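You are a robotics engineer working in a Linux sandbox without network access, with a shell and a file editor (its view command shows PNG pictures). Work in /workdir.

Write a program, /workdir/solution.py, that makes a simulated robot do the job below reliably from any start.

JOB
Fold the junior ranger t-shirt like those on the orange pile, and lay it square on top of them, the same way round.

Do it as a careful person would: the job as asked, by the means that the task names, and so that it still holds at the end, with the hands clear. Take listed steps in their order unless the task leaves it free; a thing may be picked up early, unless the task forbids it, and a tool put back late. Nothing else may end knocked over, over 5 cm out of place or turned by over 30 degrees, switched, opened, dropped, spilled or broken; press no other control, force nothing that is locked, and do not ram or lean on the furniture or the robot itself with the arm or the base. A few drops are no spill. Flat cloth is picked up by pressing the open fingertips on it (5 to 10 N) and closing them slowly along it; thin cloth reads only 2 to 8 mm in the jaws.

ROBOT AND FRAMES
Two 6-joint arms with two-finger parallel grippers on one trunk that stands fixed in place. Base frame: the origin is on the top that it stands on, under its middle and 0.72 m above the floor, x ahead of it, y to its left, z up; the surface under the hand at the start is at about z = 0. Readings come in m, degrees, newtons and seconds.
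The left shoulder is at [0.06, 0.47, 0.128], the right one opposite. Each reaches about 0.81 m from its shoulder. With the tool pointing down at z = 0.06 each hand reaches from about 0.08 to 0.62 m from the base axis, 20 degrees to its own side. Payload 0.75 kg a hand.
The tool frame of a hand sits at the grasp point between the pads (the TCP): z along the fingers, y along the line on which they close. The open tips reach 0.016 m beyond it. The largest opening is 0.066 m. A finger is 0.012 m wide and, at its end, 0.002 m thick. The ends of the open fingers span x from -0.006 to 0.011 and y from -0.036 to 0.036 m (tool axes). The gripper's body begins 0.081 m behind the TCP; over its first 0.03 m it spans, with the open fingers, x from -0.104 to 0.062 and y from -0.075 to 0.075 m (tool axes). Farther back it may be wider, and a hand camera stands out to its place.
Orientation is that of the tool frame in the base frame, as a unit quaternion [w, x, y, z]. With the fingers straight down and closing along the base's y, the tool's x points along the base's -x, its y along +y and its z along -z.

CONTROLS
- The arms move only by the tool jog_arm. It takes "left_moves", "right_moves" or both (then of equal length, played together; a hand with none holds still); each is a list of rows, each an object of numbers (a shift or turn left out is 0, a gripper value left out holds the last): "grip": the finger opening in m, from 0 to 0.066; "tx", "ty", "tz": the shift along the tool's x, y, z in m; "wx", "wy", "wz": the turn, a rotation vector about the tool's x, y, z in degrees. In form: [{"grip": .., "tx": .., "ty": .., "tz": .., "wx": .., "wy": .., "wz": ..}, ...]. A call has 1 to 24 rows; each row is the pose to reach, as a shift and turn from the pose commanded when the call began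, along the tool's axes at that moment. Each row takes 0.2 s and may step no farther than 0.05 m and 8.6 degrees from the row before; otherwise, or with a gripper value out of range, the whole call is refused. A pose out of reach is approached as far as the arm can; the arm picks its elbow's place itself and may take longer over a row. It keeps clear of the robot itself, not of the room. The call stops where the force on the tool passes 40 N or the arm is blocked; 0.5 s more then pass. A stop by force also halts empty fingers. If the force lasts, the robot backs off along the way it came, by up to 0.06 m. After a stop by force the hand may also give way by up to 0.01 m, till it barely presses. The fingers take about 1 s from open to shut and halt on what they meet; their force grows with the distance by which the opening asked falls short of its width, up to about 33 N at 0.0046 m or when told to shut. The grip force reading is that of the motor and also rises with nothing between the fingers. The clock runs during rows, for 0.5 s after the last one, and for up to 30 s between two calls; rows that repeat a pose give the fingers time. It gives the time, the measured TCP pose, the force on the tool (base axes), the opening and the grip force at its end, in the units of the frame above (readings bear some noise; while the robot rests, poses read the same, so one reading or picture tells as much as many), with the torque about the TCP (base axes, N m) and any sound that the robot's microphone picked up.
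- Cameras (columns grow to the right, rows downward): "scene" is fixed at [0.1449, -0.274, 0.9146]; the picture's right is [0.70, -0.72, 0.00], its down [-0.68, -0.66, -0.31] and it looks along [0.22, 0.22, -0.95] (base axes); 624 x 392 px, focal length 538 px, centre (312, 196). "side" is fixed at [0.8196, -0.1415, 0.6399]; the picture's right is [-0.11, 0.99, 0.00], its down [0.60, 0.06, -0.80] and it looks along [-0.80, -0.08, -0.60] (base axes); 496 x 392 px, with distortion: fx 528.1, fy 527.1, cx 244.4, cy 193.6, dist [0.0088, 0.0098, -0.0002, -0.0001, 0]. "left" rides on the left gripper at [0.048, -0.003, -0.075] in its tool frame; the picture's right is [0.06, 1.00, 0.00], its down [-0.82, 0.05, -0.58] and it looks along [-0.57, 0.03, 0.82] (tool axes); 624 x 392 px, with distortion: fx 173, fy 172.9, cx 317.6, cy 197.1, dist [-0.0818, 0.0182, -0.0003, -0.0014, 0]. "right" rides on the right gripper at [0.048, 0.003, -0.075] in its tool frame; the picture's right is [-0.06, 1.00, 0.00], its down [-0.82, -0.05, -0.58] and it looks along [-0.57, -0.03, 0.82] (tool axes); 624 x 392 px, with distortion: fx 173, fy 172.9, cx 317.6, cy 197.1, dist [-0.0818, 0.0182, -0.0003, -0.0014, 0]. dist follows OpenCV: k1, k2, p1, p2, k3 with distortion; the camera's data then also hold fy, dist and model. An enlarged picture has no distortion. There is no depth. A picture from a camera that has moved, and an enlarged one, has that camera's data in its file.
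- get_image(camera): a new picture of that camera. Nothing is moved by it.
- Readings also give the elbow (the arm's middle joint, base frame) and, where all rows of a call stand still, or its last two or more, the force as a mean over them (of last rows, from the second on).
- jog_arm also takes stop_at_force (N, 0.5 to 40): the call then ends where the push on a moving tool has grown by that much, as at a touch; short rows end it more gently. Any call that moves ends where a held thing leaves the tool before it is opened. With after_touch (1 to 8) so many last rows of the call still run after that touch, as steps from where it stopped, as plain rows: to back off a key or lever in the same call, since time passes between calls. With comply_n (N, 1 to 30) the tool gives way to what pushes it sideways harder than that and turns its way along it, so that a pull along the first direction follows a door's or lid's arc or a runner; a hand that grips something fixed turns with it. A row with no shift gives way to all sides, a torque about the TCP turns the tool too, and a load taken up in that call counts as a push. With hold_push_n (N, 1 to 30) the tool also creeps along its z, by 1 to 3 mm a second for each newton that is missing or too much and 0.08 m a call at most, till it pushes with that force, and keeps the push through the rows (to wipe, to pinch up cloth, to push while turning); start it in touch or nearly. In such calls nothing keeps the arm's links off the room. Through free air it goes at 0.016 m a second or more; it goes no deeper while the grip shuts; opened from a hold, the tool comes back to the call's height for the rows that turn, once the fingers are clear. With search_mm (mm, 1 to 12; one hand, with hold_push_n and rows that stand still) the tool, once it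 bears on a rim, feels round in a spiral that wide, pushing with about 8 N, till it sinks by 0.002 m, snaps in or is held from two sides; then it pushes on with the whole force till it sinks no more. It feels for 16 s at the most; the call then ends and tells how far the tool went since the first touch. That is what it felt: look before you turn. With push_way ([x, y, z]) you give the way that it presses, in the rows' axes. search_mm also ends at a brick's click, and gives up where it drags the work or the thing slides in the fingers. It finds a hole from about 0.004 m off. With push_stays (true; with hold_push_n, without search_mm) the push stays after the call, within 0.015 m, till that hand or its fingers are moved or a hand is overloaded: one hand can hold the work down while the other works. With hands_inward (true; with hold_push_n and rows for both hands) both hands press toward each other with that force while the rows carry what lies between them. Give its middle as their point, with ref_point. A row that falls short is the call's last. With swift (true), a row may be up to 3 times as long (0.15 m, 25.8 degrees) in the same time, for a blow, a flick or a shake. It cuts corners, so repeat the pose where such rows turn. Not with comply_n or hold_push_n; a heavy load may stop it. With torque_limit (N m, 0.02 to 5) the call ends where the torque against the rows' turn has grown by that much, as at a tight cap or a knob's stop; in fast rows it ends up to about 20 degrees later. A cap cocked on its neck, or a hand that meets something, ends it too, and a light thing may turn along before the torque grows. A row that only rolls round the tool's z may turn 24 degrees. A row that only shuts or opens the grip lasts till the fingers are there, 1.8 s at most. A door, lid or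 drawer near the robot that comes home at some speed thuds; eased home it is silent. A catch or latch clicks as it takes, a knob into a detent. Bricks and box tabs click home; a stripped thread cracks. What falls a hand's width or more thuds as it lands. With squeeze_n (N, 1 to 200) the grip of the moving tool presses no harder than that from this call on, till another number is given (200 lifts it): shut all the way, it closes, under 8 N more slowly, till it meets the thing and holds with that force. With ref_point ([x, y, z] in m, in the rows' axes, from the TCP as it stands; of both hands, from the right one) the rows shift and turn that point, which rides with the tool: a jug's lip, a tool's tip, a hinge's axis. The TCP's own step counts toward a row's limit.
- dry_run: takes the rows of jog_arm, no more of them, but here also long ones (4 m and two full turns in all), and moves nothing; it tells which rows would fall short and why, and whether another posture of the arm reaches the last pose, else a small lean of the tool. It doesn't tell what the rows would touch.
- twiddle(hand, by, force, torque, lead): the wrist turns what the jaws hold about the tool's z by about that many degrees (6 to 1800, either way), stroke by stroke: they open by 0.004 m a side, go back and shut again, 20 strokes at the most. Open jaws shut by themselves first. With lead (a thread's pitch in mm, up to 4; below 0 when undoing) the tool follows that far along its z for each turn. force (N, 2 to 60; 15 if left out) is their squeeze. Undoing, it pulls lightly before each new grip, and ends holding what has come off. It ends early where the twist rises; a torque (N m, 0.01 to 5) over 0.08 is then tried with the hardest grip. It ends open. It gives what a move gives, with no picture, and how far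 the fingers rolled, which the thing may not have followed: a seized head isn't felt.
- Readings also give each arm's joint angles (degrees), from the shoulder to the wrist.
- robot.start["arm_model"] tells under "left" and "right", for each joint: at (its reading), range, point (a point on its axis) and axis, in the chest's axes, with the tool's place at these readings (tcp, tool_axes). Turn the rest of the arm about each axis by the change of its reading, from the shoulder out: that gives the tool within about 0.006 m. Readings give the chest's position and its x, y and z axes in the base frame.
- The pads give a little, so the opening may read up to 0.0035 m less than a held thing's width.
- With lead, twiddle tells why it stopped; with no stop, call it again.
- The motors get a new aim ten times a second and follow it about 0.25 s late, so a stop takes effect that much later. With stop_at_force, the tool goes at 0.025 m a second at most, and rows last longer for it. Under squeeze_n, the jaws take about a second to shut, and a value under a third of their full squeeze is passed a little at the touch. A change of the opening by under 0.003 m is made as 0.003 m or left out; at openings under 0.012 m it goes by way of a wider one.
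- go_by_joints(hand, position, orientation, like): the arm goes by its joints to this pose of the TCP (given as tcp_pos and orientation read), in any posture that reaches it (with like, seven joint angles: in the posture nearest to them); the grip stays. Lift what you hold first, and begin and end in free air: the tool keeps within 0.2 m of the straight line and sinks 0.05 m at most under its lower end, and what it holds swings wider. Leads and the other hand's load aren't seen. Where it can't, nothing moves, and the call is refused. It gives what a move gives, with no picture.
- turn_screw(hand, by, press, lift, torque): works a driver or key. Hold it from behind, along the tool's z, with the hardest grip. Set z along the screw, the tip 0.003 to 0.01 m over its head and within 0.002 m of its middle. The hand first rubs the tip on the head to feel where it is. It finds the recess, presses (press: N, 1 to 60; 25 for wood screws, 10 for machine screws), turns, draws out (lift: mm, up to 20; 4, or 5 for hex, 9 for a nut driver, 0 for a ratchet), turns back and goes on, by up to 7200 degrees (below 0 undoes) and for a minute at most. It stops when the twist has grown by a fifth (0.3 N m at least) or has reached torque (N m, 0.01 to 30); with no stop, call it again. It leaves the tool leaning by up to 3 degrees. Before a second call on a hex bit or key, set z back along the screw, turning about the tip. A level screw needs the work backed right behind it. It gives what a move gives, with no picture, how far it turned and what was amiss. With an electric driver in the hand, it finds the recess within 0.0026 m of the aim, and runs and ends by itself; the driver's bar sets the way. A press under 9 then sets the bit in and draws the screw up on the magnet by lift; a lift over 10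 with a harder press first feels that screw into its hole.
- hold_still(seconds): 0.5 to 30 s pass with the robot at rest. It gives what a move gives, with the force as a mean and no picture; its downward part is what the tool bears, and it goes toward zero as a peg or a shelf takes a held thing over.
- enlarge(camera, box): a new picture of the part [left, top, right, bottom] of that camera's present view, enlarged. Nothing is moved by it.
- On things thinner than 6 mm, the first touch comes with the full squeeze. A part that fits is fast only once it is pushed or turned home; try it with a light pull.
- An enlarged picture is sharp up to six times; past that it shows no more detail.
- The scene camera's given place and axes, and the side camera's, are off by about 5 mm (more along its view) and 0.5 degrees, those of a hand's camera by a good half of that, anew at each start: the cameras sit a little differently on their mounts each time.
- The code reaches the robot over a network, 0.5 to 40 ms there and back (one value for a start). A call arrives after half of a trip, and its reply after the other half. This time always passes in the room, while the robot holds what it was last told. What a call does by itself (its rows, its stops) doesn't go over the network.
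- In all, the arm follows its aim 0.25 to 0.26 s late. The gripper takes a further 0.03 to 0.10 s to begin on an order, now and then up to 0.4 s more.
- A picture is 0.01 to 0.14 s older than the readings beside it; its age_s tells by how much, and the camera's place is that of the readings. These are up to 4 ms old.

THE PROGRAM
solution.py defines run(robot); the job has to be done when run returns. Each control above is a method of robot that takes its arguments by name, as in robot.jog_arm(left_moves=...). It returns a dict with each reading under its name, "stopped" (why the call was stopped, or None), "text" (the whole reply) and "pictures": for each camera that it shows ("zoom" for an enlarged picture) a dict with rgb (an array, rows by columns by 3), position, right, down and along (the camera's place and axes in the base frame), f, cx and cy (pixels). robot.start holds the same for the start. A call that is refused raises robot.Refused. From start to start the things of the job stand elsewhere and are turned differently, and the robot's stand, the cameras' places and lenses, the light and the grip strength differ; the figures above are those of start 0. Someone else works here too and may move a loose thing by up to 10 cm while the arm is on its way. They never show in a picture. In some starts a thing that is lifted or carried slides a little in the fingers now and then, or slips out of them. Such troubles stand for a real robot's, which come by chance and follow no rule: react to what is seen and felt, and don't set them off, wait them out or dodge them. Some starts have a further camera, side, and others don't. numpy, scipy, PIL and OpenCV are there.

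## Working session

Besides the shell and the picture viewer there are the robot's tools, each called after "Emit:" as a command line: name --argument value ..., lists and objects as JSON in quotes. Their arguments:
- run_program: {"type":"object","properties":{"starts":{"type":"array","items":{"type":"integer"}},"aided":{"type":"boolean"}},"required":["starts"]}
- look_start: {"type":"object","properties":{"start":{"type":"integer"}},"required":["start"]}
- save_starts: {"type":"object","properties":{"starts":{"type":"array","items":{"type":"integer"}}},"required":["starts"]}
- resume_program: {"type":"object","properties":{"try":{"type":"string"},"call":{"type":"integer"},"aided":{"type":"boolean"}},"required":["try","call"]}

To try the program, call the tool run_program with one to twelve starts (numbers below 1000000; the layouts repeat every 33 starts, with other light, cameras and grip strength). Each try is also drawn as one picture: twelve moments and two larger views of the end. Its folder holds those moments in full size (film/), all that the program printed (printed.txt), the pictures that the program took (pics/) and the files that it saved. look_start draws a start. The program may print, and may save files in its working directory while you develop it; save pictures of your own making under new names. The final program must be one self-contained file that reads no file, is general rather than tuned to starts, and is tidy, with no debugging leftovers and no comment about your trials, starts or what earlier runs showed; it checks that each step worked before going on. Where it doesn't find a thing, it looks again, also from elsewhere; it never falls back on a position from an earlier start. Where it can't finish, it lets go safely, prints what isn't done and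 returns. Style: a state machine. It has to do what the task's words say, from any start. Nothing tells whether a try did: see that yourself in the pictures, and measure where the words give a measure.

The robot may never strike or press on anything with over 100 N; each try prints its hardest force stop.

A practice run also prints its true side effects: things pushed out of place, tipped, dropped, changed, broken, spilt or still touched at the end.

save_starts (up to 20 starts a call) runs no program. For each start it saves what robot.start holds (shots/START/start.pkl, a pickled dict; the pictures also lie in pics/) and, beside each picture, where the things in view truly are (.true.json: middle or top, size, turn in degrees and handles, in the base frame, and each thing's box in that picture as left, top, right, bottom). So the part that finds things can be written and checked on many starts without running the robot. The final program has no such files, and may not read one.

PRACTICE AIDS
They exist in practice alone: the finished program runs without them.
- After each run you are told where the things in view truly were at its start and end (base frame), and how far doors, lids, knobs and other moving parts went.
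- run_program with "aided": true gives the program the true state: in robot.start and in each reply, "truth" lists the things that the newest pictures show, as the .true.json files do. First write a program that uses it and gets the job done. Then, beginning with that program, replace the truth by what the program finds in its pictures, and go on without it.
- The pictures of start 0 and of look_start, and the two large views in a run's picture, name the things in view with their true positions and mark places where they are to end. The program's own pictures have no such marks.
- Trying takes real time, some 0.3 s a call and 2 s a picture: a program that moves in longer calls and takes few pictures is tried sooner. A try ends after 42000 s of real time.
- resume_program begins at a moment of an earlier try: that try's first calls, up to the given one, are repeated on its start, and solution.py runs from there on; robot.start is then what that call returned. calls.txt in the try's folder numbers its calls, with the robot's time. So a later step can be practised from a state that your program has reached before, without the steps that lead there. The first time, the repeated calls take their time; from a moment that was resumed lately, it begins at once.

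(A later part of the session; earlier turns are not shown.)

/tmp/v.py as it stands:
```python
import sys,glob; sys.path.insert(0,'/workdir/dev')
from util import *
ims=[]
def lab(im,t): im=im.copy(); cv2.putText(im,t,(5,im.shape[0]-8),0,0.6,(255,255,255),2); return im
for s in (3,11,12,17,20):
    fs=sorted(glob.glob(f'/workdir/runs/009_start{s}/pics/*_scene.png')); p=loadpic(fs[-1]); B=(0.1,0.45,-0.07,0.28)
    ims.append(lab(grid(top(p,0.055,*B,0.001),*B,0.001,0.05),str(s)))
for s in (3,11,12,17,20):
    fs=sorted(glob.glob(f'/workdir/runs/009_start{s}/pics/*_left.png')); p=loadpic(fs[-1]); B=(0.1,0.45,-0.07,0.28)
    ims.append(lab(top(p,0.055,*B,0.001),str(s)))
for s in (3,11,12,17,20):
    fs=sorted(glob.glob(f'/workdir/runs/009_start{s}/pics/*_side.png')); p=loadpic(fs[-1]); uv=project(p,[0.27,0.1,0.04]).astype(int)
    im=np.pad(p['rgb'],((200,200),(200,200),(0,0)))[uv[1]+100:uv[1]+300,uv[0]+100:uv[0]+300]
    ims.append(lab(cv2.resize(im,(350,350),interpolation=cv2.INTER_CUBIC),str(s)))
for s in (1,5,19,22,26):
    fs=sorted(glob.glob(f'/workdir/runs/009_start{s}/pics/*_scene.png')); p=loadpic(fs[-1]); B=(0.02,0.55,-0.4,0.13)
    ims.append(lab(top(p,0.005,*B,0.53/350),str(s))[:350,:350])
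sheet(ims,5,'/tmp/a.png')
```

```bash
cd /workdir && ls dev runs | head -100 && cat dev/v.py && wc -l solution.py dev/main.py
```

```text
dev:
e1.py
e2.py
e3.py
e4.py
e5.py
e6.py
ex.py
ex2.py
ex3.py
fake.py
field.npy
h.py
ids.py
kin0.py
lib0.py
lib1.py
main.py
mk.sh
outline.npy
res.py
rv.py
show.py
sides.py
stage.py
t1.py
t2.py
t3.py
t4.py
t5.py
t6.py
t7.py
util.py
v.py
v10.py
vis0.py
x1.py

runs:
002_start1
004_start3
005_start12
005_start2
005_start3
005_start9
006_start0
006_start1
006_start12
006_start2
006_start3
006_start4
006_start6
006_start9
007_start0
007_start1
007_start10
007_start12
007_start2
007_start3
007_start4
007_start5
007_start6
007_start7
007_start8
007_start9
008_start1
008_start11
008_start13
008_start17
008_start20
008_start22
008_start26
008_start3
008_start5
008_start6
008_start7
008_start8
009_start1
009_start11
009_start12
009_start17
009_start19
009_start20
009_start22
009_start26
009_start3
009_start5
009_start6
009_start7
010_start1
010_start12
010_start16
010_start21
010_start24
010_start28
010_start29
010_start30
010_start31
010_start5
010_start6
SNAP=('stack','tidy'); STOP=()
VAR={1:dict(low=0.16,over=0.03),10:dict(low=0.16,over=0.03,arc=-0.015),12:dict(low=0.16,over=0.03,pat=0.004),
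     16:dict(low=0.15,over=0.04),17:dict(low=0.15,over=0.04,arc=-0.015),2:dict(low=0.15,over=0.04,pat=0.004,tension=0.008),
     9:dict(low=0.17,over=0.03),14:dict(low=0.16,over=0.05),23:dict(low=0.145,over=0.06,pat=0.004),
     32:dict(low=0.155,over=0.03,dz=0.012,ds=0.01),18:dict(low=0.16,over=0.04,tension=0.008),26:dict(low=0.16,over=0.04,inset=0.035)}
  950 solution.py
  881 dev/main.py
 1831 total
```

```bash
cd /workdir && cat dev/main.py
```

```text
"""Fold the flat T-shirt like those on the pile and lay it square on top of them.

Both hands lift the shirt by its middle and lay it down halved, collar on top.
The left hand slides the pile to where both hands reach it. The halved shirt is
lifted by one side crease and lowered on the pile along a U, which tucks both
sides under. Then the pile is slid back to its place.

Lengths are in metres and angles in degrees, in the base frame.
"""
from collections import Counter
from dataclasses import dataclass, replace

import cv2
import numpy as np
from scipy.optimize import least_squares
from scipy.spatial import cKDTree
from scipy.spatial.transform import Rotation

HANDS = ("left", "right")
UP = np.array([0.0, 0.0, 1.0])
WIDE_OPEN = 0.066
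TIP = 0.016                 # fingertips beyond the TCP
BITE = 0.008                # pinched cloth beyond the TCP
PRESS = 9                   # newtons on the cloth during a pinch

# Left half of a T-shirt's outline, as (distance from the collar's tips, distance
# from the middle line). It is stretched to fit what the pictures show.
PATTERN = np.array([(0.016, 0.0), (0.013, 0.025), (0.0, 0.054), (0.048, 0.160), (0.105, 0.257),
                    (0.201, 0.204), (0.185, 0.166), (0.448, 0.166)])
LAYER = 0.004               # thickness of the flat shirt
FOLDED = 0.021              # thickness of a folded one

# Where the halved shirt's crease and the pile are put, so that both hands reach them.
CREASE_SPOT, CREASE_HEADING = np.array([0.275, -0.04, 0.0]), 88.0
WORK_SPOT, WORK_HEADING = np.array([0.265, 0.115, 0.0]), 12.0
LANE = 0.205                # y at which the left hand fits behind the pile
NEAR = 0.018                # a pile this close to its goal is left there
PARKED = {"left": np.array([0.30, 0.50, 0.30]), "right": np.array([0.33, -0.52, 0.22])}

T = dict(extra=0.009, crease=0.003, opening=0.056, over=0.03, low=0.16, end=0.016, lean=45, far=0.004, dz=0.0, ds=0.0, de=0.003, pat=0.012, arc=0.0, tension=0.002, inset=0.022)


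class Trouble(Exception):
    """A step has failed; the text says how."""


# ---------------------------------------------------------------- geometry

def turn(vector):
    return Rotation.from_rotvec(vector).as_matrix()


def way(degrees):
    return np.array([np.cos(np.radians(degrees)), np.sin(np.radians(degrees)), 0.0])


def heading_of(vector):
    return np.degrees(np.arctan2(vector[1], vector[0]))


def wrap(degrees):
    return (degrees + 180) % 360 - 180


def flat(point):
    return np.array([point[0], point[1], 0.0])


def tool_axes(yaw, pitch=0.0, roll=0.0):
    """Fingers down with the camera looking along yaw; tips swung ahead by pitch, left by roll."""
    swing = Rotation.from_euler("yxz", [-pitch, roll, yaw], degrees=True).as_matrix()
    return swing @ np.diag([-1.0, 1.0, -1.0])


# ---------------------------------------------------------------- arms

class Arm:
    """Kinematics of one arm, its last readings and the pose it was last told to take."""

    def __init__(self, start, hand):
        model, chest = start["arm_model"][hand], np.array(start["chest position"])
        self.hand = hand
        self.used = [i for i, axis in enumerate(model["axis"]) if np.linalg.norm(axis) > 0.5]
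        self.home, self.limits, self.pivots, self.axes = (
            np.array(model[key], float)[self.used] for key in ("at", "range", "point", "axis"))
        self.pivots += chest
        self.axes /= np.linalg.norm(self.axes, axis=1)[:, None]
        self.limits[2, 0] = max(self.limits[2, 0], 14)      # the elbow stays bent
        self.home_tcp = np.array(model["tcp"]) + chest
        self.home_axes = Rotation.from_matrix(np.array(model["tool_axes"]).T).as_matrix()
        chain = [*self.pivots[[1, 2, 4]], self.home_tcp]
        self.links = np.linalg.norm(np.diff(chain, axis=0), axis=1)
        self.offsets = np.zeros(6)      # true joint angles minus their readings, in radians
        self.drop = 0.0                 # how much lower the hand is than reckoned, found by touch
        self.read(start)
        self.told = self.read_pose

    def read(self, reply):
        w, x, y, z = reply[self.hand + "_orientation"]
        self.read_pose = (np.array(reply[self.hand + "_tcp_pos"], float),
                          Rotation.from_quat([x, y, z, w]).as_matrix())
        self.joints = np.array(reply[self.hand + "_joint angles"], float)[self.used]
        self.width = reply[self.hand + "_width"]

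    def forward(self, joints):
        """Position, axes and Jacobian of the tool."""
        spin, shift, axes, pivots = np.eye(3), np.zeros(3), [], []
        steps = turn(self.axes * np.radians(joints - self.home)[:, None])
        for axis, pivot, step in zip(self.axes, self.pivots, steps):
            axes.append(spin @ axis)
            pivots.append(spin @ pivot + shift)
            shift, spin = shift + spin @ (pivot - step @ pivot), spin @ step
        tcp, axes = spin @ self.home_tcp + shift, np.array(axes)
        return tcp, spin @ self.home_axes, np.r_[np.cross(axes, tcp - pivots).T, axes.T]

    def inverse(self, position, axes, joints):
        for _ in range(40):
            tcp, now, jacobian = self.forward(joints)
            miss = np.r_[position - tcp, Rotation.from_matrix(axes @ now.T).as_rotvec()]
            if np.abs(miss).max() < 3e-4:
                break
            step = np.degrees(jacobian.T @ np.linalg.solve(jacobian @ jacobian.T + 1e-4 * np.eye(6), miss))
            joints = np.clip(joints + step * 15 / max(np.abs(step).max(), 15), *self.limits.T)
        return joints

    def corrected(self, pose, joints=None, sign=1):
        """The true pose that belongs to a read one or, with sign -1, the other way round."""
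        error = sign * (self.forward(self.joints if joints is None else joints)[2] @ self.offsets)
        return pose[0] + error[:3] - sign * self.drop * UP, turn(error[3:]) @ pose[1]

    def point(self, beyond):
        """Where the point that far beyond the TCP truly is."""
        position, axes = self.corrected(self.read_pose)
        return position + beyond * axes[:, 2]

    def trim(self, directions=np.eye(3)):
        """Along these directions, count the next move from where the hand has got to."""
        position, axes = self.told
        directions = np.atleast_2d(directions)
        self.told = position + directions.T @ directions @ (self.read_pose[0] - position), axes

    def strain(self, wrist, fingers):
        """How far beyond comfortable reach these wrist places and finger directions are."""
        upper, fore = self.links[:2]
        span = wrist - self.pivots[1]
        length, level = np.linalg.norm(span, axis=-1), np.linalg.norm(span[..., :2], axis=-1)
        chord = np.clip(length, 0.1, upper + fore)
        rise = np.arctan2(span[..., 2], level) - np.arccos(
            np.clip((fore ** 2 + chord ** 2 - upper ** 2) / (2 * fore * chord), -1, 1))
        outward = np.sum(span[..., :2] * fingers[..., :2], axis=-1) / level
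        bend = np.degrees(np.arccos(np.clip(np.cos(rise) * outward + np.sin(rise) * fingers[..., 2], -1, 1)))
        excess = (length - (upper + fore - 0.018), 0.17 - level, 0.003 * (bend - 116), 0.003 * (20 - bend),
                  0.11 - np.linalg.norm(wrist[..., :2], axis=-1))
        return np.maximum(excess, 0).sum(axis=0)

    def reach(self, point, yaw, pitch=0.0, roll=0.0, beyond=0.0, level=False):
        """The pose that puts a point beyond the TCP there, leaning no more than reach demands.

        With level, both fingertips stay at one height.
        """
        pitches, rolls = np.meshgrid(pitch + np.arange(-50, 51.0), [roll] if level else roll + np.arange(-80, 81.0))
        a, b = np.radians(pitches)[..., None], np.radians(rolls)[..., None]
        fingers = np.sin(a) * way(yaw) + np.cos(a) * (np.sin(b) * way(yaw + 90) - np.cos(b) * UP)
        strain = self.strain(point - (self.links[2] + beyond) * fingers, fingers)
        best = np.argmin(1e6 * strain + 3 * (pitches - pitch) ** 2 + (rolls - roll) ** 2)
        axes = tool_axes(yaw, pitches.flat[best], rolls.flat[best])
        return point - beyond * axes[:, 2], axes


class Hands:
    """Moves of one or both hands through true poses in the base frame."""

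    def __init__(self, robot):
        self.robot = robot
        self.arms = {hand: Arm(robot.start, hand) for hand in HANDS}
        self.left, self.right = self.arms.values()

    def play(self, tracks, **options):
        """Send rows of (pose, grip); a pose of None stands still."""
        for first in range(0, len(next(iter(tracks.values()))), 24):
            moves, ends = {}, {}
            for hand, track in tracks.items():
                arm = self.arms[hand]
                joints, (origin, frame), rows = arm.joints, arm.told, []
                for pose, grip in track[first:first + 24]:
                    if pose is not None:
                        joints = arm.inverse(*pose, joints)
                    position, axes = ends[hand] = arm.told if pose is None else arm.corrected(pose, joints, -1)
                    values = np.r_[frame.T @ (position - origin),
                                   Rotation.from_matrix(frame.T @ axes).as_rotvec(degrees=True)]
                    rows.append(dict(zip(("tx", "ty", "tz", "wx", "wy", "wz"), values.tolist())))
                    if grip is not None:
                        rows[-1]["grip"] = float(grip)
                moves[hand + "_moves"] = rows
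            reply = self.robot.jog_arm(**moves, **options)
            for arm in self.arms.values():
                arm.read(reply)
            short = any(np.linalg.norm(self.arms[hand].read_pose[0] - end[0]) > 0.065 for hand, end in ends.items())
            for hand, end in ends.items():
                self.arms[hand].told = self.arms[hand].read_pose if reply["stopped"] or short else end
            if reply["stopped"] or short:
                raise Trouble(reply["stopped"] or "a hand fell short of its goal")

    def move(self, step=0.045, grip=None, **routes):
        """Take each named hand straight through its list of poses, in time with the other."""
        tracks = {hand: [] for hand in routes}
        last = {hand: self.arms[hand].corrected(self.arms[hand].told) for hand in routes}
        for poses in zip(*routes.values()):
            legs = {hand: (position - last[hand][0], Rotation.from_matrix(last[hand][1].T @ axes).as_rotvec())
                    for hand, (position, axes) in zip(routes, poses)}
            count = 1 + int(max(max(np.linalg.norm(shift) / step, np.degrees(np.linalg.norm(spin)) / 7.5)
                                for shift, spin in legs.values()))
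            for hand, (shift, spin) in legs.items():
                tracks[hand] += [((last[hand][0] + part * shift, last[hand][1] @ turn(part * spin)), grip)
                                 for part in np.arange(1, count + 1) / count]
            last = dict(zip(routes, poses))
        self.play(tracks)

    def shifted(self, hand, up=0.0, back=0.0):
        """The hand's pose, raised and drawn back along its fingers."""
        position, axes = self.arms[hand].corrected(self.arms[hand].told)
        return position + up * UP - back * axes[:, 2], axes

    def press(self, hands, force, rows):
        """Creep along the fingers till their tips rest on something."""
        arms = [self.arms[hand] for hand in hands]
        for _ in range(10):
            before = [arm.read_pose[0][2] for arm in arms]
            self.play({hand: [(None, None)] * rows for hand in hands}, hold_push_n=force)
            for arm in arms:
                arm.trim(arm.told[1][:, 2])
            if all(height - arm.read_pose[0][2] < 0.0006 * rows for height, arm in zip(before, arms)):
                return
        raise Trouble("the fingertips touched nothing")

    def rise(self, hands, height):
        """Lift the hands off what they have pressed on."""
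        self.move(step=0.025, **{hand: [self.shifted(hand, up=height)] for hand in hands})
        for hand in hands:
            self.arms[hand].trim(self.arms[hand].told[1][:, 2])

    def pinch(self, spots, opening, thickness):
        """Press the open fingertips on the cloth, shut them and lift a little.

        spots gives each hand a place and its tool's axes. Returns where each hand took hold.
        """
        self.move(step=0.03, grip=opening, **{
            hand: [(spot + (thickness + 0.015) * UP - 0.04 * axes[:, 2], axes),
                   (spot + thickness * UP - 0.024 * axes[:, 2], axes)] for hand, (spot, axes) in spots.items()})
        self.play({hand: [(None, None)] * 7 for hand in HANDS}, hold_push_n=PRESS)
        self.press(HANDS, PRESS, 3)
        for arm in self.arms.values():
            arm.drop = np.clip(arm.drop + arm.point(TIP)[2] - thickness / 2, -0.012, 0.012)
        self.play({hand: [(None, opening / 2), (None, 0.0)] for hand in HANDS}, hold_push_n=PRESS)
        holds = [flat(arm.point(BITE)) for arm in self.arms.values()]
        self.rise(HANDS, 0.045)
        return holds

    def let_go(self, leans):
        """Open a little, draw the fingers out of the cloth and rise, with these (yaw, pitch, roll)."""
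        self.play({hand: [(None, 0.03)] for hand in HANDS})
        routes = {}
        for hand, (yaw, pitch, roll) in leans.items():
            clear = self.shifted(hand, back=0.03)[0]
            routes[hand] = [self.arms[hand].reach(clear, yaw, pitch, roll),
                            self.arms[hand].reach(clear + 0.08 * UP, yaw, pitch, 0.6 * roll)]
        self.move(step=0.025, **routes)


# ---------------------------------------------------------------- pictures

def label_pixels(rgb):
    """+1 for orange cloth with its print, -1 for the bare table, 0 for what is dark, like the robot."""
    soft = cv2.GaussianBlur(rgb.astype(np.float32), (0, 0), 0.7)
    red, blue = soft[..., 0], soft[..., 2]
    warmth = (red - blue) / (red + blue + 30)
    lit = np.clip(warmth[rgb.max(axis=2) > 50] * 255, 0, 255).astype(np.uint8)
    level = cv2.threshold(np.r_[lit, np.uint8(0)], 0, 255, cv2.THRESH_OTSU)[0] / 255
    cloth = (warmth > np.clip(level, 0.24, 0.42)).astype(np.uint8)
    cloth = cv2.morphologyEx(cloth, cv2.MORPH_OPEN, np.ones((5, 5), np.uint8))
    table = blue > max(1.6 * np.median(blue[cloth > 0]) if cloth.any() else 0, 60)
    cv2.drawContours(cloth, cv2.findContours(cloth, cv2.RETR_EXTERNAL, cv2.CHAIN_APPROX_NONE)[0], -1, 1, -1)
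    return np.where(cloth > 0, 1, np.where(table, -1, 0)).astype(np.float32)


def outline_pixels(labels):
    """Points where cloth borders on bare table, and their outward normals."""
    cloth = (labels > 0).astype(np.uint8)
    dark = cv2.morphologyEx((labels == 0).astype(np.uint8), cv2.MORPH_OPEN, np.ones((3, 3), np.uint8))
    hidden = np.pad(cv2.dilate(dark, np.ones((7, 7), np.uint8))[2:-2, 2:-2], 2, constant_values=1)
    contours = cv2.findContours(cloth, cv2.RETR_EXTERNAL, cv2.CHAIN_APPROX_NONE)[0]
    points = np.concatenate([c[:, 0] for c in contours if len(c) > 30] + [np.zeros((0, 2), int)])
< truncated lines 293-603 >
...n HANDS})
        self.hands.move(**{hand: [self.hands.shifted(hand, up=0.1)] for hand in HANDS})

    def from_foot(self, points):
        """Distance from the left arm's foot."""
        return np.linalg.norm((points - self.left.pivots[0])[..., :2], axis=-1)

    def push_pile(self, side, distance, swing):
        """Push with both open fingertips on the lowest shirt, this far and steering by swing.

        side is the push's direction from the pile's heading, a multiple of 90.
        """
        pile = self.pile
        deep, wide = (pile.width, pile.length) if side % 180 else (pile.length, pile.width)
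        swing = np.clip(swing, -np.degrees(10 * distance), np.degrees(10 * distance))
        gyration = (pile.length ** 2 + pile.width ** 2) / 12
        offset = np.clip(-gyration * np.radians(swing) / distance, 0.045 - wide / 2, wide / 2 - 0.045)
        centre, heading = pile.centre, wrap(pile.heading + side)
        backwards = abs(wrap(heading + swing / 2 + 45)) > 90     # keeps the wrist away from its stops

        def hand(gap, height):
            tips = centre - (deep / 2 + gap) * way(heading) + offset * way(heading + 90) + height * UP
            outward = way(heading + 90) * np.sign(way(heading + 90) @ (tips - self.left.pivots[0]))
            tips = next((tips + shift * outward for shift in np.arange(0, 0.04, 0.004)
                         if self.from_foot(tips + shift * outward) > 0.205), tips + 0.04 * outward)
            yaw, pitch = (heading - 180, -22) if backwards else (heading, 22)
            return self.left.reach(tips, yaw, pitch, beyond=TIP, level=True)

        self.hands.move(grip=WIDE_OPEN, left=[hand(0.038, pile.thickness + 0.07)])
        self.hands.move(step=0.025, left=[hand(0.038, 0.022), hand(0.012, 0.016)])
        self.left.trim(UP)
        route, count = [], int(distance / 0.016) + 1
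        for _ in range(count):
            centre = centre + distance / count * way(heading + swing / count / 2)
            heading += swing / count
            route.append(hand(0.009, 0.014))
        self.hands.move(step=0.02, left=route)
        self.pile = replace(pile, centre=centre, heading=wrap(heading - side))
        self.hands.move(step=0.03, left=[hand(0.038, 0.02), hand(0.04, pile.thickness + 0.09)])

    def next_push(self, centre, heading):
        """The (side, distance, swing) of the next push toward this place, or None once it is there."""
        pile = self.pile
        swing = wrap(heading - pile.heading)

        def split(lengthwise):
            ways = np.c_[way(lengthwise), way(pile.heading + swing / 2 + 90)]
            return np.linalg.solve(ways[:2], (centre - pile.centre)[:2])

        along, across = split(pile.heading)
        steer = swing if abs(across) < NEAR else 0
        if along < -NEAR:       # toward the robot, but not up against the left arm's foot
            steps = np.arange(0, -along, 0.002)[:, None]
            clear = (self.from_foot(pile.at(-steps, 0)) > 0.26) & (self.from_foot(pile.at(-steps, 0.12)) > 0.2)
            room = 0.002 * np.cumprod(clear).sum()
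            if room > NEAR:
                return 180, room, steer
            across = split(heading)[1]
        elif along > NEAR:      # away from it: the hand has to fit between the trunk and that foot
            wrist = pile.at(-pile.length / 2 - 0.17, 0)
            if abs(wrist[1] - LANE) < 0.06 or wrist[0] > 0.2:
                return 0, along, steer
            if along > 1.6 * NEAR:
                shift = LANE - pile.centre[1]
                return 90 * np.sign(shift), max(abs(shift), NEAR), wrap(-pile.heading)
        if abs(across) > NEAR or abs(swing) > 9:
            return 90 if across > 0 else -90, max(abs(across), NEAR), swing
        return None

    def slide_pile(self, centre, heading):
        """Push the pile to this place, looking after each push. Tells whether it got there."""
        for _ in range(8):
            push = self.next_push(centre, heading)
            if push is None:
                break
            try:
                self.push_pile(*push)
            except Trouble:
                self.hands.move(step=0.025, left=[self.hands.shifted("left", back=0.13)])
            self.check_pile()
        return np.linalg.norm(centre - self.pile.centre) < 0.04 and abs(wrap(heading - self.pile.heading)) < 15

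    # ---- states

    def survey(self):
        """Find the flat shirt, and use it to calibrate the cameras and the arms."""
        self.park()
        scene, = self.look("scene")
        rough = self.find("flat shirt", Garment(cut_pattern(), LAYER), [scene], stretch=0.03)
        views = []
        for spots in (((0.05, 0.19, 0.14, -102), (-0.06, -0.17, 0.14, 48)),
                      ((0.175, 0.105, 0.09, -175), (-0.145, 0.05, 0.09, 0))):
            self.hands.move(**{hand: [self.hands.arms[hand].reach(rough.at(along, left) + up * UP, rough.heading + yaw)]
                               for hand, (along, left, up, yaw) in zip(HANDS, spots)})
            views += self.look(*HANDS)
        self.hands.move(**{hand: [self.hands.shifted(hand, up=0.06)] for hand in HANDS})
        errors = calibrate(scene, views, rough)
        if errors is None:
            return self.survey
        self.errors, self.left.offsets, self.right.offsets = errors, errors[6:12], errors[18:24]
        self.shirt = self.find("flat shirt", rough, [scene] + views, stretch=0.03)
        return self.measure_pile

    def measure_pile(self):
        """Find the pile, which way its collars point, their size and how many there are."""
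        self.park()
        scene, left = self.look("scene", "left")
        self.pile = self.find("pile", Garment(cut_pattern(0.222, 0.172), 2 * FOLDED), [scene, left], self.shirt, 0.1)
        yaw = self.across_pile()
        axes = tool_axes(yaw)
        self.hands.move(left=[(self.pile.centre + height * UP, axes) for height in (0.2, 0.13)])
        self.hands.press(["left"], 5, 14)
        count = round(self.left.point(TIP)[2] / FOLDED)
        self.hands.rise(["left"], 0.06)
        if count < 1:
            return self.measure_pile
        views = sum((self.look_down(self.pile.centre + shift * way(yaw), yaw) for shift in (-0.03, 0.03)), [])
        self.pile = self.find("pile", Garment(self.pile.shape, count * FOLDED), views + [scene], self.shirt, 0.1)
        return self.take_middle

    def take_middle(self):
        """Pinch the shirt near both sides, as far from its collar as the folded ones are long."""
        def spots():
            along, out = self.pile.length + T["extra"] - self.shirt.length / 2, self.shirt.width / 2 - 0.021
            return {hand: (self.shirt.at(along, sign * out), tool_axes(self.shirt.heading - sign * 90))
                    for hand, sign in zip(HANDS, (1, -1))}

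        self.hands.move(**{hand: [(spot + 0.14 * UP, axes)] for hand, (spot, axes) in spots().items()})
        seen = locate(self.look("left", "right", "scene"), self.errors, self.shirt, self.pile)
        if seen is None or apart(seen, self.shirt) > (0.015, 0):
            return self.survey
        self.shirt = seen
        self.holds = self.hands.pinch(spots(), 0.04 + 0.004 * (self.visits["take_middle"] - 1), LAYER)
        if not self.holding():
            self.put_back()
            return self.take_middle
        return self.halve

    def halve(self):
        """Let both halves hang from the hands, then draw them down flat with the collar's half on top."""
        middle, span = sum(self.holds) / 2, np.linalg.norm(self.holds[0] - self.holds[1]) + 0.002
        length, heading = self.pile.length + T["extra"], self.shirt.heading

        def grips(point, height, yaw, lean):
            return [arm.reach(point + sign * span / 2 * way(yaw + 90) + height * UP, yaw - sign * 90,
                              roll=-sign * lean, beyond=BITE) for arm, sign in ((self.left, 1), (self.right, -1))]

        def laying(short, height, lean):
            return grips(CREASE_SPOT - short * way(CREASE_HEADING), height, CREASE_HEADING, lean)

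        hang = length + 0.045
        self.carry(0.03, [grips(middle, height, heading, 0) for height in (hang / 2, hang)])
        above = CREASE_SPOT - (length + 0.015) * way(CREASE_HEADING)
        self.carry(0.035, [grips(middle + part * (above - middle), hang - 0.015 * part,
                                 heading + part * wrap(CREASE_HEADING - heading), 15 * part)
                           for part in (0.25, 0.5, 0.75, 1)])
        self.carry(0.025, [laying(length - 0.025, length - 0.025, 20), laying(0.12, 0.115, 35)])
        self.left.trim()
        self.right.trim()
        self.carry(0.018, [laying(0.05, 0.05, 35), laying(0, 0.022, 35)])
        self.hands.let_go({"left": (CREASE_HEADING - 90, 0, -35), "right": (CREASE_HEADING + 90, 0, 35)})
        stretch = np.array([self.shirt.length, self.shirt.width / 2]) / PATTERN[-1]
        self.shirt = Garment(cut_pattern(length / stretch[0]) * stretch, 2.5 * LAYER,
                             CREASE_SPOT - length / 2 * way(CREASE_HEADING), CREASE_HEADING)
        self.park()
        self.shirt = self.find("halved shirt", self.shirt, self.look("scene", "left", "right"), self.pile, 0.03)
        return self.fetch_pile

    def fetch_pile(self):
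        self.check_pile()
        self.home = self.home or self.pile
        if not self.slide_pile(WORK_SPOT, WORK_HEADING):
            raise Trouble("the pile could not be brought within reach of both hands")
        return self.take_side

    def take_side(self):
        """Pinch both layers at the ends of the line where the right side is to fold under."""
        def spots(height):
            left = -self.pile.width / 2 - T["crease"]
            return {"left": (self.shirt.at(self.shirt.length / 2 - T["inset"], left) + height * UP, -12),
                    "right": (self.shirt.at(self.shirt.length / 2 - 0.185, left) + height * UP, 15)}

        def pose(hand, spot, pitch):
            return self.hands.arms[hand].reach(spot, self.shirt.heading, pitch, level=True)

        self.park()
        scene = self.look("scene")
        self.pile = self.find("pile", self.pile, scene + self.look_down(self.pile.centre, self.across_pile()), self.shirt)
        self.shirt = self.find("halved shirt", self.shirt, scene, self.pile, 0.03)
        self.hands.move(**{hand: [pose(hand, spot - np.sign(pitch) * 0.04 * way(self.shirt.heading), pitch)]
                           for hand, (spot, pitch) in spots(0.13).items()})
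        seen = locate(self.look("left", "right", "scene"), self.errors, self.shirt, self.pile)
        if seen is None or apart(seen, self.shirt) > (0.015, 0):
            return self.take_side
        self.holds = self.hands.pinch({hand: (flat(spot), pose(hand, spot, pitch)[1])
                                       for hand, (spot, pitch) in spots(0.06).items()}, T["opening"], 2 * LAYER)
        if not self.holding(0.004):
            self.put_back()
            return self.take_side
        return self.stack

    def stack(self):
        """Hang the halved shirt from its side crease and lower it on the pile along a U.

        On the way to the left its hanging side is laid down; on the way back the
        middle comes over that, and the short side trails in underneath.
        """
        pile, shirt, hold = self.pile, self.shirt, self.holds[0]
        span = np.linalg.norm(hold - self.holds[1]) + T["tension"]
        inset = (shirt.at(shirt.length / 2, 0) - hold) @ way(shirt.heading)
        edge = pile.width / 2

        def grips(point, height, yaw, lean, ds=0.0, dz=0.0):
            point = point + height * UP
            return (self.left.reach(point + ds * way(yaw + 90) + dz * UP, yaw, -12, lean, beyond=BITE),
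                    self.right.reach(point - span * way(yaw), yaw, 15, lean, beyond=BITE))

        def laying(left, height, lean, k=0, de=0):
            return grips(pile.at(pile.length / 2 + T["far"] - inset, left), pile.thickness + height, pile.heading, lean, k * T["ds"] + de, k * T["dz"])

        hang = pile.thickness + 0.365
        lifted = hold + 0.07 * way(shirt.heading + 90) + 0.04 * way(shirt.heading)
        self.carry(0.035, [grips(hold + part * (lifted - hold), height, shirt.heading, 0)
                           for part, height in ((0.5, 0.15), (0.9, 0.28), (1, hang - 0.01))])
        above = pile.at(pile.length / 2 - inset, -edge - 0.015)
        self.carry(0.035, [grips(lifted + part * (above - lifted), hang,
                                 shirt.heading + part * wrap(pile.heading - shirt.heading), 0)
                           for part in (0.25, 0.5, 0.75, 1)])
        low = T["low"]
        self.carry(0.025, [laying(-0.08, 0.33, 0), laying(0.02, 0.245, 5, 0.5)])
        self.left.trim(UP)
        self.right.trim(UP)
        self.carry(0.025, [laying(edge + T["over"], low, 10, 1)])
        self.carry(0.022, [laying(0.065, 0.145 + T["arc"], 20, 0.7), laying(0.03, 0.125 + T["arc"], 30, 0.3), laying(-0.003, 0.093 + T["arc"] / 2, T["lean"])])
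        self.left.trim()
        self.right.trim()
        end = -edge + T["end"]
        self.carry(0.015, [laying(end + 0.036, 0.055, T["lean"]), laying(end + 0.015, 0.04, T["lean"], 0, T["de"]), laying(end, 0.03, 45, 0, T["de"])])
        self.hands.let_go({"left": (pile.heading, -12, 35), "right": (pile.heading, 15, 35)})
        self.shirt, self.stacked = None, True
        return self.inspect

    def inspect(self):
        self.hands.move(right=[self.right.reach(PARKED["right"], 60)])
        self.pile = replace(self.pile, thickness=self.pile.thickness + FOLDED)
        views = sum((self.look_down(self.pile.at(0, left), self.across_pile(), 0.35) for left in (-0.04, 0.04)), [])
        self.pile = self.find("pile", self.pile, views, stretch=0.05)
        return self.return_pile if self.visits["tidy"] else self.tidy

    def tidy(self):
        top = self.pile.thickness - FOLDED
        axes = tool_axes(self.across_pile())
        for along, left in ((0.07, 0.06), (-0.04, 0.062), (0.075, -0.062)):
            spot = self.pile.at(along, left)
            above, down = (self.left.reach(spot + (top + height) * UP, self.across_pile(), beyond=TIP) for height in (0.075, T["pat"]))
            self.hands.move(grip=0.04, left=[above])
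            self.hands.move(step=0.02, left=[down, down, above])
        self.pile = replace(self.pile, thickness=top)
        return self.inspect

    def return_pile(self):
        if not self.slide_pile(self.home.centre, self.home.heading):
            self.faults.append("the pile is not back in its place")
        return self.finish

    def finish(self):
        self.park()

    def run(self):
        state = self.survey
        while state is not None:
            self.visits[state.__name__] += 1
            if self.visits[state.__name__] > 4:
                raise Trouble(f"{state.__name__} failed again and again")
            state = state()


def run(robot):
    Job(robot).run()
```

```bash
cd /workdir && sed -n 290,606p dev/main.py
```

```text
    hidden = np.pad(cv2.dilate(dark, np.ones((7, 7), np.uint8))[2:-2, 2:-2], 2, constant_values=1)
    contours = cv2.findContours(cloth, cv2.RETR_EXTERNAL, cv2.CHAIN_APPROX_NONE)[0]
    points = np.concatenate([c[:, 0] for c in contours if len(c) > 30] + [np.zeros((0, 2), int)])
    points = points[hidden[points[:, 1], points[:, 0]] == 0]
    slope = cv2.GaussianBlur(cloth.astype(np.float32), (0, 0), 2.5)
    normals = -np.dstack([cv2.Sobel(slope, -1, 1, 0), cv2.Sobel(slope, -1, 0, 1)])[points[:, 1], points[:, 0]]
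    length = np.linalg.norm(normals, axis=1)
    normals = normals[length > 0] / length[length > 0, None]
    return points[length > 0] + 0.5 * normals, normals


def land(place, rays, height):
    """Where the rays of a camera at this place meet a level plane."""
    position, axes = place
    rays = rays @ axes.T
    return position[:2] + rays[:, :2] * ((height - position[2]) / np.minimum(rays[:, 2], -1e-3))[:, None]


class View:
    """One picture. Its methods take the errors that calibrate() finds."""

    def __init__(self, hands, camera):
        picture = hands.robot.get_image(camera=camera)["pictures"][camera]
        self.camera = camera
        self.position = np.asarray(picture["position"], float)
        self.axes = np.stack([picture["right"], picture["down"], picture["along"]], axis=1).astype(float)
        self.lens = np.array([[picture["f"], 0, picture["cx"] - 0.5],
                              [0, picture.get("fy", picture["f"]), picture["cy"] - 0.5], [0, 0, 1]])
        self.distortion = np.asarray(picture.get("dist", np.zeros(5)), float)
        if camera in HANDS:
            arm = hands.arms[camera]
            self.tcp, self.jacobian = arm.read_pose[0], arm.forward(arm.joints)[2]
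        self.labels = label_pixels(picture["rgb"])
        points, normals = outline_pixels(self.labels)
        self.rays, self.rays_out, self.rays_along = (
            self.rays_of(points + step) for step in (0, normals, normals[:, ::-1] * [1, -1]))

    def rays_of(self, pixels):
        if not len(pixels):
            return np.zeros((0, 3))
        ideal = cv2.undistortPointsIter(np.asarray(pixels, float).reshape(-1, 1, 2), self.lens, self.distortion,
                                        None, None, (3, 30, 1e-6)).reshape(-1, 2)
        return np.c_[ideal, np.ones(len(ideal))]

    def place(self, errors):
        """The camera's true position and axes."""
        if self.camera not in HANDS:
            return self.position + errors[:3], turn(errors[3:6]) @ self.axes
        own = errors[6 + 12 * HANDS.index(self.camera):][:12]
        error = self.jacobian @ own[:6]
        spin = turn(error[3:])
        return (self.tcp + error[:3] + spin @ (self.position + self.axes @ own[6:9] - self.tcp),
                spin @ self.axes @ turn(own[9:]))

    def edges(self, errors, thickness):
        """The outline of cloth this thick on the table: points, outward normals and size of a pixel."""
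        place = self.place(errors)
        top, foot = max(thickness - 0.006, thickness / 2), min(0.005, thickness / 2)
        points, out, along = (land(place, rays, top) for rays in (self.rays, self.rays_out, self.rays_along))
        normals = (along - points)[:, ::-1] * [1, -1]
        normals /= np.linalg.norm(normals, axis=1, keepdims=True) + 1e-12
        grain = np.sum((out - points) * normals, axis=1)
        normals *= np.sign(grain)[:, None]
        facing = np.sum(normals * (place[0][:2] - points), axis=1) > 0
        return np.where(facing[:, None], land(place, self.rays, foot), points), normals, np.abs(grain)

    def labels_at(self, errors, points):
        """The labels of a grid of points; 0 where they are not seen well."""
        position, axes = self.place(errors)
        rays = (points - position).reshape(-1, 3)
        local = rays @ axes
        length = np.linalg.norm(rays, axis=1)
        seen = (local[:, 2] > 0.42 * length) & (-rays[:, 2] > 0.42 * length)
        local[~seen] = UP
        pixels = cv2.projectPoints(local, np.zeros(3), np.zeros(3), self.lens, self.distortion)[0][:, 0]
        pixels[~seen] = -10
        return cv2.remap(self.labels, pixels.reshape(*points.shape[:2], 2).astype(np.float32), None,
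                         cv2.INTER_NEAREST)


def calibrate(scene, views, shirt):
    """Errors of the cameras and joints that make all views of the flat shirt agree.

    They are the scene camera's shift and turn, then for each hand six joint
    offsets and its camera's shift and turn.
    """
    spread = np.r_[[0.005] * 3, [0.008] * 3,
                   np.tile(np.r_[np.radians([1, 1, 1, 3, 2.5, 4]), [0.0015] * 3, [0.003] * 3], 2)]
    errors = np.zeros(30)
    on_shirt = np.flatnonzero(shirt.match(*scene.edges(errors, LAYER)[:2], 0.012)[1])

    def misses(trial):
        return np.concatenate([
            np.sum((land(view.place(trial), own, LAYER / 2) - land(scene.place(trial), other, LAYER / 2))
                   * normals, axis=1) / noise for view, own, other, normals, noise in pairs])

    for gate in (0.04, 0.03, 0.02, 0.012, 0.007, 0.004, 0.003):
        known, known_normals, _ = (part[on_shirt] for part in scene.edges(errors, LAYER))
        tree, pairs = cKDTree(np.c_[known, 1.5 * gate * known_normals]), []
        for view in views:
            points, normals, grain = (part[::3] for part in view.edges(errors, LAYER))
            distance, nearest = tree.query(np.c_[points, 1.5 * gate * normals])
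            good = (distance < gate + 1.5 * grain) & (grain < 0.006)
            pairs.append((view, view.rays[::3][good], scene.rays[on_shirt[nearest[good]]],
                          known_normals[nearest[good]], np.hypot(grain[good], 0.0012)))
        for _ in range(2):
            miss = misses(errors)
            slope = np.stack([(misses(errors + 0.01 * step) - miss) / 0.01 for step in np.diag(spread)], axis=1)
            weight = 0.15 / (1 + (miss * 0.004 / gate) ** 2)
            errors = errors - spread * np.linalg.solve(slope.T @ (slope * weight[:, None]) + np.eye(30),
                                                       slope.T @ (weight * miss) + errors / spread)
    return errors if min(len(pair[1]) for pair in pairs) >= 25 else None


# ---------------------------------------------------------------- garments

def cut_pattern(length=np.inf, width=np.inf):
    """The closed outline of a shirt folded to this length and width, about its middle."""
    half = PATTERN
    for axis, limit in ((0, length), (1, width / 2)):
        beyond = np.flatnonzero(half[:, axis] > limit)
        if len(beyond):
            inner, outer = half[beyond[0] - 1], half[beyond[0]]
            crossing = inner + (outer - inner) * (limit - inner[axis]) / (outer[axis] - inner[axis])
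            half = np.r_[half[:beyond[0]], [crossing], [(half[-1, 0], limit)] if axis else np.zeros((0, 2))]
    half = half - [half[:, 0].max() / 2, 0]
    return np.r_[half, half[:0:-1] * [1, -1]][::-1]


@dataclass(frozen=True)
class Garment:
    """An outline lying on the table. Its heading points from the collar to the hem."""
    shape: np.ndarray
    thickness: float
    centre: np.ndarray = None
    heading: float = 0.0
    support: float = 0.0        # share of the outline that the pictures confirm
    sharpness: float = 0.0      # how closely they do

    @property
    def length(self):
        return np.ptp(self.shape[:, 0])

    @property
    def width(self):
        """Width of the body, without the sleeves."""
        return np.ptp(self.shape[self.shape[:, 0] > self.shape[:, 0].max() - 1e-6, 1])

    def at(self, along, left):
        return self.centre + along * way(self.heading) + left * way(self.heading + 90)

    def corners(self):
        return self.at(self.shape[:, :1], self.shape[:, 1:])[:, :2]

    def rim(self, counts=None):
        """Closely spaced points of the outline, their outward normals, and how many each side has."""
        starts = self.corners()
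        sides = np.roll(starts, -1, axis=0) - starts
        lengths = np.linalg.norm(sides, axis=1)
        counts = np.ceil(lengths / 0.002).astype(int) if counts is None else counts
        parts = np.concatenate([(np.arange(count) + 0.5) / count for count in counts])[:, None]
        return (np.repeat(starts, counts, axis=0) + parts * np.repeat(sides, counts, axis=0),
                np.repeat(sides[:, ::-1] * [1, -1] / lengths[:, None], counts, axis=0), counts)

    def match(self, points, normals, gate):
        """For each edge point the nearest point of the rim, and whether it belongs to it."""
        rim, rim_normals, _ = self.rim()
        distance, nearest = cKDTree(np.c_[rim, 1.3 * gate * rim_normals]).query(np.c_[points, 1.3 * gate * normals])
        return nearest, distance < gate


def seen_edges(views, errors, thickness):
    points, normals, grain = map(np.concatenate, zip(*(view.edges(errors, thickness) for view in views)))
    return points[grain < 0.004], normals[grain < 0.004]


def search(views, errors, garment, other=None):
    """The rough place where the outline best holds cloth and is ringed by table, or None.

    A garment that has a place is looked for near it; the other garment is left out.
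    """
    cell, corner = 0.005, np.array([-0.15, -0.7, garment.thickness / 2])
    grid = corner + cell * np.stack([*np.mgrid[:180, :280], np.zeros((180, 280))], axis=-1)
    ground = np.clip(sum(view.labels_at(errors, grid) for view in views), -1, 1)
    if other is not None:
        cv2.fillPoly(ground, [np.round((other.corners() - corner[:2]) / cell)[:, ::-1].astype(np.int32)], -0.5)
    anywhere = garment.centre is None
    allowed = anywhere or np.linalg.norm((grid - garment.centre)[..., :2], axis=-1) < 0.16
    radius = int(np.linalg.norm(garment.shape, axis=1).max() / cell) + 7
    best, found = 0.45, None
    for heading in garment.heading + (np.arange(-180, 180, 4) if anywhere else np.arange(-44, 45, 4)):
        inside = np.zeros((2 * radius + 1,) * 2, np.float32)
        corners = replace(garment, centre=np.zeros(3), heading=heading).corners()
        cv2.fillPoly(inside, [np.round(corners / cell + radius)[:, ::-1].astype(np.int32)], 1)
        ring = cv2.dilate(inside, np.ones((11, 11), np.uint8)) - inside
        score = allowed * cv2.filter2D(ground, -1, (inside / inside.sum() - ring / ring.sum()) / 2,
                                       borderType=cv2.BORDER_CONSTANT)
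        if score.max() > best:
            best = score.max()
            found = replace(garment, centre=flat(grid.reshape(-1, 3)[score.argmax()]), heading=heading)
    return found


def fit(views, errors, garment, stretch):
    """Shift, turn and stretch (by about that share) the outline till it lies on the seen edges."""
    points, normals = seen_edges(views, errors, garment.thickness)

    def changed(change):
        return replace(garment, shape=garment.shape * (1 + change[3:]), centre=garment.centre + flat(change),
                       heading=wrap(garment.heading + np.degrees(change[2])))

    def misses(trial):
        rim, rim_normals, _ = changed(trial).rim(counts)
        miss = np.sum((points[good] - rim[nearest[good]]) * rim_normals[nearest[good]], axis=1)
        return np.r_[miss / (0.4 * gate), trial * [100, 100, 10, 3 / stretch, 3 / stretch] / 3]

    change = np.zeros(5)
    for gate in (0.025, 0.015, 0.009, 0.006):
        counts = changed(change).rim()[2]
        nearest, good = changed(change).match(points, normals, gate)
        change = least_squares(misses, change, loss="soft_l1", x_scale=0.01, max_nfev=8).x
    result = changed(change)
    nearest, good = result.match(points, normals, 0.008)
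    near, close = (result.match(points, normals, gate)[1].sum() for gate in (0.02, 0.004))
    return replace(result, support=len(np.unique(nearest[good] // 4)) * 4 / counts.sum(),
                   sharpness=close / max(near, 1))


def locate(views, errors, garment, other=None, stretch=0.003):
    """The garment as these views show it, or None."""
    rough = search(views, errors, garment, other)
    if rough is None:
        return None
    turns = (0, 180) if garment.centre is None else (0,)
    found = max((fit(views, errors, replace(rough, heading=rough.heading + extra), stretch) for extra in turns),
                key=lambda candidate: candidate.support * candidate.sharpness)
    return found if found.support > 0.4 else None


def apart(one, other):
    return np.linalg.norm(one.centre - other.centre), abs(wrap(one.heading - other.heading))


# ---------------------------------------------------------------- the job

class Job:
    """The state machine. Each state does one step, checks it and returns the next state."""

    def __init__(self, robot):
        self.hands = Hands(robot)
        self.left, self.right = self.hands.left, self.hands.right
        self.errors = np.zeros(30)
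        self.shirt = None       # the shirt, flat or halved, while it lies on the table
        self.pile = None
        self.home = None        # the pile as it stood before it was slid
        self.holds = None       # where the left and the right hand took the cloth
        self.stacked = False
        self.visits = Counter()
        self.faults = []

    # ---- looking

    def look(self, *cameras):
        return [View(self.hands, camera) for camera in cameras]

    def look_down(self, point, yaw, height=0.33):
        """A view from the left hand with this point in the part that its fingers leave free."""
        self.hands.move(grip=WIDE_OPEN, left=[self.left.reach(point + 0.02 * way(yaw) + height * UP, yaw)])
        return self.look("left")

    def look_around(self):
        """Views from ever new places over the table."""
        for y in (0.35, 0.15, 0.5):
            self.hands.move(grip=WIDE_OPEN, left=[self.left.reach(np.array([0.33, y, 0.36]), -90)],
                            right=[self.right.reach(np.array([0.33, -y - 0.05, 0.36]), 90)])
            yield self.look("left", "right", "scene")

    def find(self, name, garment, views, other=None, stretch=0.003):
        """Locate a garment in these views, else in further ones."""
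        more = self.look_around()
        while (found := locate(views, self.errors, garment, other, stretch)) is None:
            extra = next(more, None)
            if extra is None:
                raise Trouble(f"the {name} was not found")
            views = views[-3:] + extra
        return found

    def across_pile(self):
        """The left hand's yaw for a look across the pile."""
        return wrap(2 * self.pile.heading) / 2 - 90

    def check_pile(self):
        views = self.look_down(self.pile.centre, self.across_pile())
        self.pile = self.find("pile", self.pile, views, self.shirt)

    def park(self):
        self.hands.move(grip=WIDE_OPEN, left=[self.left.reach(PARKED["left"], -90, 15)],
                        right=[self.right.reach(PARKED["right"], 60)])

    # ---- handling

    def holding(self, least=0.001):
        return min(self.left.width, self.right.width) > least

    def carry(self, step, route):
        """Take the two pinches through a list of (left, right) poses; the cloth must stay in both."""
        self.hands.move(step=step, **dict(zip(HANDS, zip(*route))))
        if not self.holding():
            raise Trouble("the shirt slipped out of the fingers")

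    def put_back(self):
        """Undo a pinch that has not taken the cloth well."""
        self.hands.move(step=0.02, **{hand: [self.hands.shifted(hand, up=-0.015)] for hand in HANDS})
        self.hands.play({hand: [(None, 0.04)] for hand in HANDS})
        self.hands.move(**{hand: [self.hands.shifted(hand, up=0.1)] for hand in HANDS})

    def from_foot(self, points):
```

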